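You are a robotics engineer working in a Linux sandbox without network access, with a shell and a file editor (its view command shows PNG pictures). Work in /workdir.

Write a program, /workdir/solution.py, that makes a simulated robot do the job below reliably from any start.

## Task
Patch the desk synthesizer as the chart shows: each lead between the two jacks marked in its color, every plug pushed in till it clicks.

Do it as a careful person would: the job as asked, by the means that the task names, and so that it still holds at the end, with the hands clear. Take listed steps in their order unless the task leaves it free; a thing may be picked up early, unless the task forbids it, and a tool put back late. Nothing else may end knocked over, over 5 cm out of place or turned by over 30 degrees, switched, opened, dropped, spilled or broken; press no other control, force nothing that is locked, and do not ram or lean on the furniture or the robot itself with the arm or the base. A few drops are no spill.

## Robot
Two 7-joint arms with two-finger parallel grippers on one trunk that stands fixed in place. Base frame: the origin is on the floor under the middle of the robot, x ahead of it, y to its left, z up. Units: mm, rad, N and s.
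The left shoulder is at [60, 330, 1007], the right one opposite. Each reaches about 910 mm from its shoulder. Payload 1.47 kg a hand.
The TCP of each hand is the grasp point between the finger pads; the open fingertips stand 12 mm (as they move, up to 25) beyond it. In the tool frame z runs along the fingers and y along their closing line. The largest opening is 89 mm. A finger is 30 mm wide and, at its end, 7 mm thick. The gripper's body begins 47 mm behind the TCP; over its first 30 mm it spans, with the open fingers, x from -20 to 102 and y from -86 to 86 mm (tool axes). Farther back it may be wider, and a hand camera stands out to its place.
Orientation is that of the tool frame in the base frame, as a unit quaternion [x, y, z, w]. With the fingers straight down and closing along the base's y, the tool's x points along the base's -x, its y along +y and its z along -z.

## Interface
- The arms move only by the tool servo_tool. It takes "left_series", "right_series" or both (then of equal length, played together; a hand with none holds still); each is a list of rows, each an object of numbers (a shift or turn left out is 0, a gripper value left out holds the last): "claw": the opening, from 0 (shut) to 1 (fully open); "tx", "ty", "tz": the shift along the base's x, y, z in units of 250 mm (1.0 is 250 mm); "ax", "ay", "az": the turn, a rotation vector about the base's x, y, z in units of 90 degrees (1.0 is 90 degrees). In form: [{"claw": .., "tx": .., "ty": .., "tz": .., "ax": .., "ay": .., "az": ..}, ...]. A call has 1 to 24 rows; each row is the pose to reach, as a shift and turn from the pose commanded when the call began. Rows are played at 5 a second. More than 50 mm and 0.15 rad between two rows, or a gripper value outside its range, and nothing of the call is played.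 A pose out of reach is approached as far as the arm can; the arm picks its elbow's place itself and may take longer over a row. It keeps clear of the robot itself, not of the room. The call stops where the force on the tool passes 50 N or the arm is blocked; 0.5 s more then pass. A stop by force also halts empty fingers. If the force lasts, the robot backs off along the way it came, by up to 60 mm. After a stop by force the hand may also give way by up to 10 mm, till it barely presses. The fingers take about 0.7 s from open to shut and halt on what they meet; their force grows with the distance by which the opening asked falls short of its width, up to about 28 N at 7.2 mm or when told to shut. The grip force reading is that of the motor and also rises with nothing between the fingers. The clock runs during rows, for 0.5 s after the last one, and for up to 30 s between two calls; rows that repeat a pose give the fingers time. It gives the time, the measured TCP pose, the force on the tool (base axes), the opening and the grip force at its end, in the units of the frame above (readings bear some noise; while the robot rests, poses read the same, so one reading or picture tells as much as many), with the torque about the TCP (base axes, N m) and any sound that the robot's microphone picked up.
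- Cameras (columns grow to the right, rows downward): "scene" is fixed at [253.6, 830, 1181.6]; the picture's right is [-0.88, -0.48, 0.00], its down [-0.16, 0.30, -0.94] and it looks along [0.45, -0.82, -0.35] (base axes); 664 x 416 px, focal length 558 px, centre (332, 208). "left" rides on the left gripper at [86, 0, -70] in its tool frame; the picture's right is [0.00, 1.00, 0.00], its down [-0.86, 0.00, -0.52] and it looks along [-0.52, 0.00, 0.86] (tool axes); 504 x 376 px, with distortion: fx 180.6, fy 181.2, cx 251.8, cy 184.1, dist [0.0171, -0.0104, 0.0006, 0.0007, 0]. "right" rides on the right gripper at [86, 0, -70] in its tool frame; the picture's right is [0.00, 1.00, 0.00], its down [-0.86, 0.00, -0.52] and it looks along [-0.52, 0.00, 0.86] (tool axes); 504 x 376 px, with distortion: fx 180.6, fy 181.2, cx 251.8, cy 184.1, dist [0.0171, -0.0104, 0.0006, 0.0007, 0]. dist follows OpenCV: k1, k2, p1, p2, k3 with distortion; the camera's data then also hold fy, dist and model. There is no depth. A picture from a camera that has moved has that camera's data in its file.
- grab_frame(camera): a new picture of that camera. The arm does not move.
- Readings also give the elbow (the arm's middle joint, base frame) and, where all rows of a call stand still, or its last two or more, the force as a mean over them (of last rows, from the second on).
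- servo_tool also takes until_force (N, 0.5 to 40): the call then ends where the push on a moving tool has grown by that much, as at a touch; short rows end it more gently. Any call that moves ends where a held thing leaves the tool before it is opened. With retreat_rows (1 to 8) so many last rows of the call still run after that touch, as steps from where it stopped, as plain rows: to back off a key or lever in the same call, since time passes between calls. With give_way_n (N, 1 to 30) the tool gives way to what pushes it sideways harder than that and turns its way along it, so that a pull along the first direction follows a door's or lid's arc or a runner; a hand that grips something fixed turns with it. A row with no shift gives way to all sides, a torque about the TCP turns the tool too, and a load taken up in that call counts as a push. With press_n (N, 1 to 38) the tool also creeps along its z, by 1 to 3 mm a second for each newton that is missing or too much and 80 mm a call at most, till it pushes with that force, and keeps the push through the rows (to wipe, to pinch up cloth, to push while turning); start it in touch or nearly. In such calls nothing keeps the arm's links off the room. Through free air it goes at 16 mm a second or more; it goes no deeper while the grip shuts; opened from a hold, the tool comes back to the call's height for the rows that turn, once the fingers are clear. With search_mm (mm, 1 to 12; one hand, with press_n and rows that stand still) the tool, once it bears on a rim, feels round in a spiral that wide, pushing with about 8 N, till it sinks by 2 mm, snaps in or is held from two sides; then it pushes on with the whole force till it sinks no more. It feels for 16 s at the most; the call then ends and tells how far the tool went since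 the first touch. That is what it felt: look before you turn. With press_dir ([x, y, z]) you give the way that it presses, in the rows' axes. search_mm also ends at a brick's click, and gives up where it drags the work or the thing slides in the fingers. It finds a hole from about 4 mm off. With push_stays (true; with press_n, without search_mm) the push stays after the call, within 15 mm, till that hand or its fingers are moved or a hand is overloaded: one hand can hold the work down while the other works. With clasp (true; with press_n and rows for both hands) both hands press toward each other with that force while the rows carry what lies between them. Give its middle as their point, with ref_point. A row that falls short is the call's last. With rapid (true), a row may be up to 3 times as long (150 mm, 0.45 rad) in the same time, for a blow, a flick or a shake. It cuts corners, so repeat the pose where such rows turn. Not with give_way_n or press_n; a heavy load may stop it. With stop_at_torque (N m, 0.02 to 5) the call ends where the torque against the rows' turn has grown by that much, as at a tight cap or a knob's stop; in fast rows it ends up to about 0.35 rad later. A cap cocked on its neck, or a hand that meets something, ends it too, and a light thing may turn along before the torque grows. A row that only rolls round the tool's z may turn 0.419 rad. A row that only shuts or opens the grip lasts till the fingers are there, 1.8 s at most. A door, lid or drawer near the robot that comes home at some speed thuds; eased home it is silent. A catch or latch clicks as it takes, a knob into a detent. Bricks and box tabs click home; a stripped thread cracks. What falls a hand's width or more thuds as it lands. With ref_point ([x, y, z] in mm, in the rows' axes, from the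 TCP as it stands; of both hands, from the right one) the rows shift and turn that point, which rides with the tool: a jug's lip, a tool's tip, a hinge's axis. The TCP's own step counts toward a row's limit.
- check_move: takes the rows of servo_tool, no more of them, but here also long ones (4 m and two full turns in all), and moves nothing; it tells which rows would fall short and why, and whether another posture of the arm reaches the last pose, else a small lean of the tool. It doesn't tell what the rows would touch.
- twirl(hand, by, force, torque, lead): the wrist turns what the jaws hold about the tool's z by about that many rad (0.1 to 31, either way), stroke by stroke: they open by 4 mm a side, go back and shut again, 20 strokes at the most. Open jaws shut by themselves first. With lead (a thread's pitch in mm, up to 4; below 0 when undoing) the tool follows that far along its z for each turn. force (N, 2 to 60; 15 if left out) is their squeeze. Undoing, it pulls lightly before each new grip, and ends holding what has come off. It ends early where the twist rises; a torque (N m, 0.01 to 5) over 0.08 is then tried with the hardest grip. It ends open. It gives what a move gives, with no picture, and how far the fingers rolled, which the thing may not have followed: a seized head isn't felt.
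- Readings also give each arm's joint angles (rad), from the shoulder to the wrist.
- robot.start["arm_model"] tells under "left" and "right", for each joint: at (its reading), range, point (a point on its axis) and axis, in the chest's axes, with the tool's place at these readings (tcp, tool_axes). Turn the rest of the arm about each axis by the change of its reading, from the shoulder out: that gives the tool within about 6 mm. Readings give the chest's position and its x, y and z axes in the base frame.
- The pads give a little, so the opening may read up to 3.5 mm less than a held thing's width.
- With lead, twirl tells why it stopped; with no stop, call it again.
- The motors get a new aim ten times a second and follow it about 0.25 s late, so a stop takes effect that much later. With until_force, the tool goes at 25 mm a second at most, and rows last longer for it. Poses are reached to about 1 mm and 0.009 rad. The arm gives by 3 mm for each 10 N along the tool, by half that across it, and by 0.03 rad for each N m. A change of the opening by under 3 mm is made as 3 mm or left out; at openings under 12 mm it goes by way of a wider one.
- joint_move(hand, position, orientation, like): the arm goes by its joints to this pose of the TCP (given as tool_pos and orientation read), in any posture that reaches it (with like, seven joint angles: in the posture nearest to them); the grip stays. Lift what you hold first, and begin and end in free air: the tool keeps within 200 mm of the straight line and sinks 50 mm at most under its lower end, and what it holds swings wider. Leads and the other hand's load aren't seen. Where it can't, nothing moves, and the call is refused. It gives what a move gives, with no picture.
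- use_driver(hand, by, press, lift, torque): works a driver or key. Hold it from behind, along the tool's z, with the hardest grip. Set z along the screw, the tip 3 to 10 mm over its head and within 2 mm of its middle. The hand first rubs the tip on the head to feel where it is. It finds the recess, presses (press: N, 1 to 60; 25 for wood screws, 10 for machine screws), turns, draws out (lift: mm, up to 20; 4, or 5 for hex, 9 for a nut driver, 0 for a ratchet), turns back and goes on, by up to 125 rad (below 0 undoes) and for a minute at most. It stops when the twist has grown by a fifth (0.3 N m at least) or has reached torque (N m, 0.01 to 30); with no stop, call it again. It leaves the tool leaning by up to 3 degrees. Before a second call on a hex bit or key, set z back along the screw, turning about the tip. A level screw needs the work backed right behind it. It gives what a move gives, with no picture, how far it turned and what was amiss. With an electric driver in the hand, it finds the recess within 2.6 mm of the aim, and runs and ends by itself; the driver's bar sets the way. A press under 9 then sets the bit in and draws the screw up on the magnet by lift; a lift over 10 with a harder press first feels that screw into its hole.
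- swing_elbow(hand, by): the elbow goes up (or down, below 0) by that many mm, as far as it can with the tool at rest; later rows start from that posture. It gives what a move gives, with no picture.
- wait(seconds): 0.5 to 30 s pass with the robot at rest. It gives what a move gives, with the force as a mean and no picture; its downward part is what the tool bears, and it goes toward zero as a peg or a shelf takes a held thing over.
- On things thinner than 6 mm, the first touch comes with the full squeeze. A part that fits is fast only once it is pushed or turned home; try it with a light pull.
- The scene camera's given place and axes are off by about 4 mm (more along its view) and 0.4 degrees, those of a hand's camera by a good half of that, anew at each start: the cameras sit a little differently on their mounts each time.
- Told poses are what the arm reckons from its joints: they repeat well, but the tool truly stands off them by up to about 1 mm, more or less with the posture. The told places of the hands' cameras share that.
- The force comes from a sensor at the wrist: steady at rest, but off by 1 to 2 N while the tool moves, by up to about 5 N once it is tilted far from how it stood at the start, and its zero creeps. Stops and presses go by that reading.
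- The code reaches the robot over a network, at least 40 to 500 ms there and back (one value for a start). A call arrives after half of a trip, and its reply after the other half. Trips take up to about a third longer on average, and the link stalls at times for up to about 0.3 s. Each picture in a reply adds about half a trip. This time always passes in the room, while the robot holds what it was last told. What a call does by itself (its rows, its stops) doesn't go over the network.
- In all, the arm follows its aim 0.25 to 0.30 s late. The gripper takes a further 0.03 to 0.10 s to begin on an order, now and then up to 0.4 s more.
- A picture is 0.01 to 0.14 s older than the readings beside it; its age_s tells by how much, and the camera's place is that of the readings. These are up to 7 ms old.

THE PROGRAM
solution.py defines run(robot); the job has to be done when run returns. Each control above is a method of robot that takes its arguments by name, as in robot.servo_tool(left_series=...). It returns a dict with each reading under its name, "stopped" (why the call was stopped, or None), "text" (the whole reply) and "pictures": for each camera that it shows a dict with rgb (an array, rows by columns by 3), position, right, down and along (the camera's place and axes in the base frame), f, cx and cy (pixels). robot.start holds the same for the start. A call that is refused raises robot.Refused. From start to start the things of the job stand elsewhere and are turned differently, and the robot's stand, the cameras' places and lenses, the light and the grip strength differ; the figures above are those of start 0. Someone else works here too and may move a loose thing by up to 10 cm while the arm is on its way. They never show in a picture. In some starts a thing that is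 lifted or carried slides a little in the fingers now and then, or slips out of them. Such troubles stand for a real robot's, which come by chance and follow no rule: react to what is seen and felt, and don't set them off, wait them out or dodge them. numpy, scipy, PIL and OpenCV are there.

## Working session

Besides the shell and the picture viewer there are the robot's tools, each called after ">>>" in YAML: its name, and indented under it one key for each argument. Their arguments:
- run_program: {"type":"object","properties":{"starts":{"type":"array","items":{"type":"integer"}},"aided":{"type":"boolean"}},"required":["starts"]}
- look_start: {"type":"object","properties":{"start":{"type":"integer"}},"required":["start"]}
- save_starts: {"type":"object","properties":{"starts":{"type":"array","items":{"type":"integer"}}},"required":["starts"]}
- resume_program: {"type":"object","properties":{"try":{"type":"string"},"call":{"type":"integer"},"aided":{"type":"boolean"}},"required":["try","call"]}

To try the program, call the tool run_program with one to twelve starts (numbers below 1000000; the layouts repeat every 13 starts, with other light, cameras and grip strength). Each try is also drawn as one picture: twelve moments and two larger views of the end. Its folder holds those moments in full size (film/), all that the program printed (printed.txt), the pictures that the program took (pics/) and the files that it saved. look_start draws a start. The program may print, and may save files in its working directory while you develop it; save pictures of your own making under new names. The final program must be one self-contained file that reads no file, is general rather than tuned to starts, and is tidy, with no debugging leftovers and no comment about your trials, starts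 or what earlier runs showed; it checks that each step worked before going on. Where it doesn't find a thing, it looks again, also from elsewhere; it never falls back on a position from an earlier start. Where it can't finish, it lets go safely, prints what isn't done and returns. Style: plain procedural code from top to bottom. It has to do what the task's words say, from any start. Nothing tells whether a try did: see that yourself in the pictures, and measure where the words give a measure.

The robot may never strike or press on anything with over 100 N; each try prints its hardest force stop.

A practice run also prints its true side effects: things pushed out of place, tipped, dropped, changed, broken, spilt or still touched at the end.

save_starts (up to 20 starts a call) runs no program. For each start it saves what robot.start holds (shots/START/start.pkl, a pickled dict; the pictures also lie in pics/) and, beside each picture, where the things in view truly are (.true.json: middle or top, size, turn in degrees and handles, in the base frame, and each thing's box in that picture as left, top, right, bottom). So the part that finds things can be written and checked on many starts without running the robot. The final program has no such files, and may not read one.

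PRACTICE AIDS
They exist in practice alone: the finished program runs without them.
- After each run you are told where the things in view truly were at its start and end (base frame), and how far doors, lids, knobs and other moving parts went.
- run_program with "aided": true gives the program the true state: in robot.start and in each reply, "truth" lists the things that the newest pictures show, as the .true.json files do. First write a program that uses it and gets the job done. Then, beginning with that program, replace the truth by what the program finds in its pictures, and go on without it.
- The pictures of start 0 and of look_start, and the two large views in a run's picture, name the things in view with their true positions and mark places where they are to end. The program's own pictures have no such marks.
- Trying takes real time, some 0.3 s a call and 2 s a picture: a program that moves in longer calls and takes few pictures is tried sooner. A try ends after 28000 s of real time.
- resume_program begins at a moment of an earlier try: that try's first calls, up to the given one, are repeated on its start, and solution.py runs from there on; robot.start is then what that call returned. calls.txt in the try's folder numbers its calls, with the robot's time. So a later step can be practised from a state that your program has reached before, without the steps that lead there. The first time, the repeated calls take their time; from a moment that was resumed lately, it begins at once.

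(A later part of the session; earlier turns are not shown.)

```bash
cd /workdir && for s in 203 229 268; do echo "== $s"; grep -E "long|legs|carried|TROUBLE|HOOKED|search|shoulder|hold .* red" runs/054_start$s/log.txt | awk 'BEGIN{p=0} /red/{p=1} p' | cut -c1-170 | tail -40; done
```

```text
== 203
 438.4 hold left red 0.66 133.24 101.99 24.0 1 False [732.0, 184.0, 742.04] [0.42, -0.91, 0.0]
 438.4 hold right red -5.51 20.72 51.05 114.59 1 False [828.0, 100.0, 742.04] [0.94, 0.34, 0.0]
 444.5 hold left red 0.64 131.93 100.01 24.0 1 False [732.0, 182.0, 742.04] [0.42, -0.91, 0.0]
 464.4 TROUBLE red the cable has slipped out 0.0 30.1
 489.2 hold left red 0.64 131.93 100.34 24.0 1 False [732.0, 182.0, 742.03] [0.42, -0.91, 0.0]
 489.2 hold right red -5.49 25.13 94.62 114.59 -1 False [864.0, 124.0, 742.03] [0.71, 0.71, 0.0]
 492.7 hold left red 0.52 120.94 139.79 4.0 1 False [632.0, 236.0, 742.03] [0.5, -0.87, 0.0]
 530.8 long 193.96
 530.8 legs [193.96]
 573.0 legs [193.96, 62.9]
 587.0 carried [-0.1, 0.1, 0.2] [0.1, -0.3, 0.3]
 591.8 carried [-0.2, 0.0, -0.2] [0.0, -0.1, 0.0]
 595.5 carried [-0.5, -0.7, -0.2] [0.4, 0.4, 0.6]
 605.7 search [2.23, 0.72, 8.48] [0.7, 0.4, 0.4]
 686.3 long 206.25
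 686.3 legs [206.25]
 732.3 legs [206.25, 86.54]
 739.5 carried [0.2, 0.2, 0.1] [-0.4, -0.1, 0.5]
 742.8 carried [-0.4, -0.2, 0.2] [-0.3, 0.1, 0.2]
 747.1 carried [0.3, 0.0, 0.1] [-0.2, -0.3, 0.6]
 829.2 long 207.14
 829.2 legs [207.14]
 870.5 legs [207.14, 82.64]
 877.8 carried [0.3, -0.2, 0.4] [-0.1, 0.1, 0.5]
 881.0 carried [-0.1, 0.0, 0.2] [0.0, 0.0, 0.9]
 885.3 carried [0.3, 0.2, 0.3] [0.3, -0.3, 0.3]
 973.7 long 200.73
 973.7 legs [200.73]
1012.2 legs [200.73, 93.55]
1021.5 carried [-0.1, 0.3, -0.2] [-0.4, -0.1, 1.0]
1024.7 carried [-0.3, 0.2, -0.1] [0.1, -0.1, 0.4]
1029.0 carried [-0.3, -0.1, -0.1] [0.2, 0.3, 0.6]
== 229
 557.9 hold left red 0.63 131.73 102.26 24.0 1 False [732.0, 184.0, 741.98] [0.42, -0.91, 0.0]
 557.9 hold right red -4.73 5.1 58.19 114.59 1 False [834.0, 104.0, 741.98] [0.94, 0.34, 0.0]
 564.9 hold left red 0.53 128.11 102.26 24.0 1 False [732.0, 184.0, 741.98] [0.42, -0.91, 0.0]
 616.2 long 141.24
 668.8 TROUBLE red it has to be laid out and taken again 3.2 69.9
 720.7 hold left red 0.78 116.29 93.32 24.0 1 False [738.0, 174.0, 741.96] [0.5, -0.87, 0.0]
 720.7 hold right red -4.73 9.58 58.17 114.59 1 False [834.0, 104.0, 741.96] [0.94, 0.34, 0.0]
 725.8 hold left red 0.94 114.07 174.79 4.0 1 False [584.0, 270.0, 741.96] [0.71, -0.71, 0.0]
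 773.1 long 168.82
 773.1 legs [168.82]
 846.4 legs [168.82, 85.71]
 860.1 carried [0.1, 0.1, 0.1] [0.1, 0.0, 0.4]
 865.6 carried [-0.1, -0.1, 0.3] [0.6, 0.2, 0.0]
 869.9 carried [0.5, -0.2, 0.5] [0.0, 0.3, 0.2]
 973.4 long 207.34
 973.4 legs [207.34]
1024.4 legs [207.34, 84.25]
1032.8 carried [-0.1, 0.1, -0.1] [-0.2, -0.2, 0.6]
1036.5 carried [0.2, 0.0, 0.1] [-0.4, 0.0, 0.2]
1041.8 carried [-0.3, -0.1, 0.1] [0.1, -0.3, 0.7]
1052.9 search [2.75, -0.43, 3.82] [0.1, -0.1, 0.2]
1141.7 long 205.28
1141.7 legs [205.28]
1191.5 legs [205.28, 84.0]
1200.7 carried [0.0, 0.0, 0.3] [-0.1, -0.3, 0.8]
1204.5 carried [0.0, 0.0, 0.0] [0.1, -0.1, -0.2]
1209.8 carried [-0.1, 0.4, 0.2] [0.3, -0.2, 0.6]
1317.2 long 202.46
1317.2 legs [202.46]
1364.4 legs [202.46, 91.93]
1375.0 carried [0.6, 0.2, 0.0] [-0.5, 0.1, 0.4]
1378.7 carried [0.2, 0.8, -0.4] [-0.2, 0.1, -0.2]
1383.8 carried [-0.2, 0.0, 0.1] [0.5, 0.3, 0.5]
== 268
 579.6 hold left red 0.53 126.87 102.93 24.0 1 False [734.0, 184.0, 741.93] [0.42, -0.91, 0.0]
 579.6 hold right red -5.31 27.21 84.35 114.59 -1 False [858.0, 114.0, 741.93] [0.87, 0.5, 0.0]
 586.9 hold left red 0.54 126.63 102.93 24.0 1 False [734.0, 184.0, 741.93] [0.42, -0.91, 0.0]
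 640.4 long 135.53
 711.4 TROUBLE red it has to be laid out and taken again 3.0 69.9
 766.0 hold left red 0.74 117.67 95.77 24.0 1 False [738.0, 176.0, 741.93] [0.5, -0.87, 0.0]
 766.0 hold right red -5.31 27.21 84.54 114.59 -1 False [858.0, 114.0, 741.93] [0.87, 0.5, 0.0]
 770.9 hold left red 0.97 114.8 184.37 4.0 1 False [576.0, 278.0, 741.93] [0.77, -0.64, 0.0]
 820.6 long 165.73
 820.6 legs [165.73]
 871.3 legs [165.73, 91.43]
 885.8 carried [0.4, 0.5, -0.4] [-0.1, -0.2, 0.0]
 891.4 carried [-0.2, -0.3, 0.0] [-0.2, 0.1, 0.4]
 895.9 carried [0.0, -0.5, -0.1] [0.4, 0.6, 0.3]
1001.6 long 204.19
1001.6 legs [204.19]
1058.3 legs [204.19, 88.84]
1066.8 carried [0.4, 0.1, 0.1] [-0.2, -0.1, 0.6]
1070.7 carried [-0.5, 0.3, -0.3] [0.1, 0.0, 0.2]
1076.3 carried [0.1, 0.5, 0.1] [-0.1, 0.1, 0.2]
1179.5 long 206.24
1179.5 legs [206.24]
1234.7 legs [206.24, 88.87]
1243.7 carried [0.6, 0.4, -0.2] [-0.2, 0.2, 0.5]
1247.6 carried [-0.5, -0.1, 0.0] [0.3, 0.2, 0.1]
1253.2 carried [-0.1, 0.0, -0.5] [0.3, -0.3, 0.5]
1362.2 long 200.95
1362.2 legs [200.95]
1414.2 legs [200.95, 93.97]
1424.9 carried [-0.3, -0.1, 0.0] [-0.1, -0.2, 0.5]
1429.0 carried [-0.1, 0.2, 0.0] [-0.3, 0.5, 0.0]
1434.4 carried [-0.2, -0.1, 0.2] [0.2, -0.5, 0.2]
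```

View /workdir/runs/054_start229/film.png

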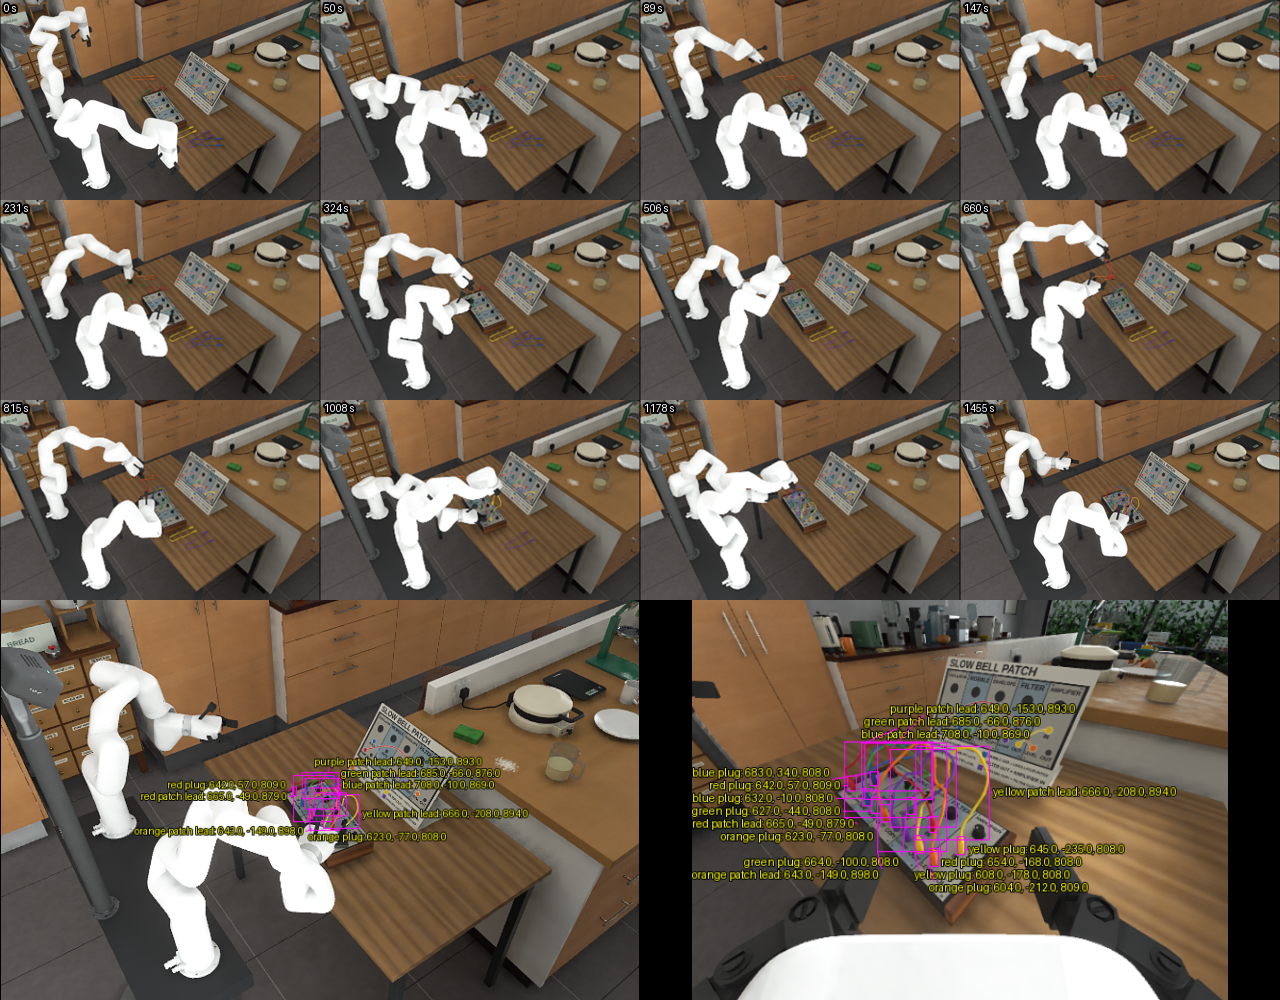

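```bash
cd /workdir && cp solution.py dev/debug_054.py && python dev/strip.py && timeout 25 python - <<'E'
import ast, builtins, dis, inspect, types, solution
names = set(vars(solution)) | set(dir(builtins))
def walk(c):
    yield c
    for k in c.co_consts:
        if isinstance(k, types.CodeType): yield from walk(k)
src = open('solution.py').read()
print('undefined:', {i.argval for c in walk(compile(src, 's', 'exec')) for i in dis.get_instructions(c) if i.opname == 'LOAD_GLOBAL' and i.argval not in names})
bad = []
for n in ast.walk(ast.parse(src)):
    if isinstance(n, ast.Call) and isinstance(n.func, ast.Name) and inspect.isfunction(getattr(solution, n.func.id, None)):
        if any(isinstance(a, ast.Starred) for a in n.args) or any(k.arg is None for k in n.keywords): continue
        try: inspect.signature(getattr(solution, n.func.id)).bind(*n.args, **{k.arg: 0 for k in n.keywords})
        except TypeError as e: bad.append((n.lineno, n.func.id, str(e)))
print('bad calls:', bad)
E
grep -nE "open\(|pickle|truth|DBG|Spy|#FINAL" solution.py; cmp solution.py dev/final_d.py && echo same
```

```text
1197 lines; longest 139
undefined: set()
bad calls: []
same
```

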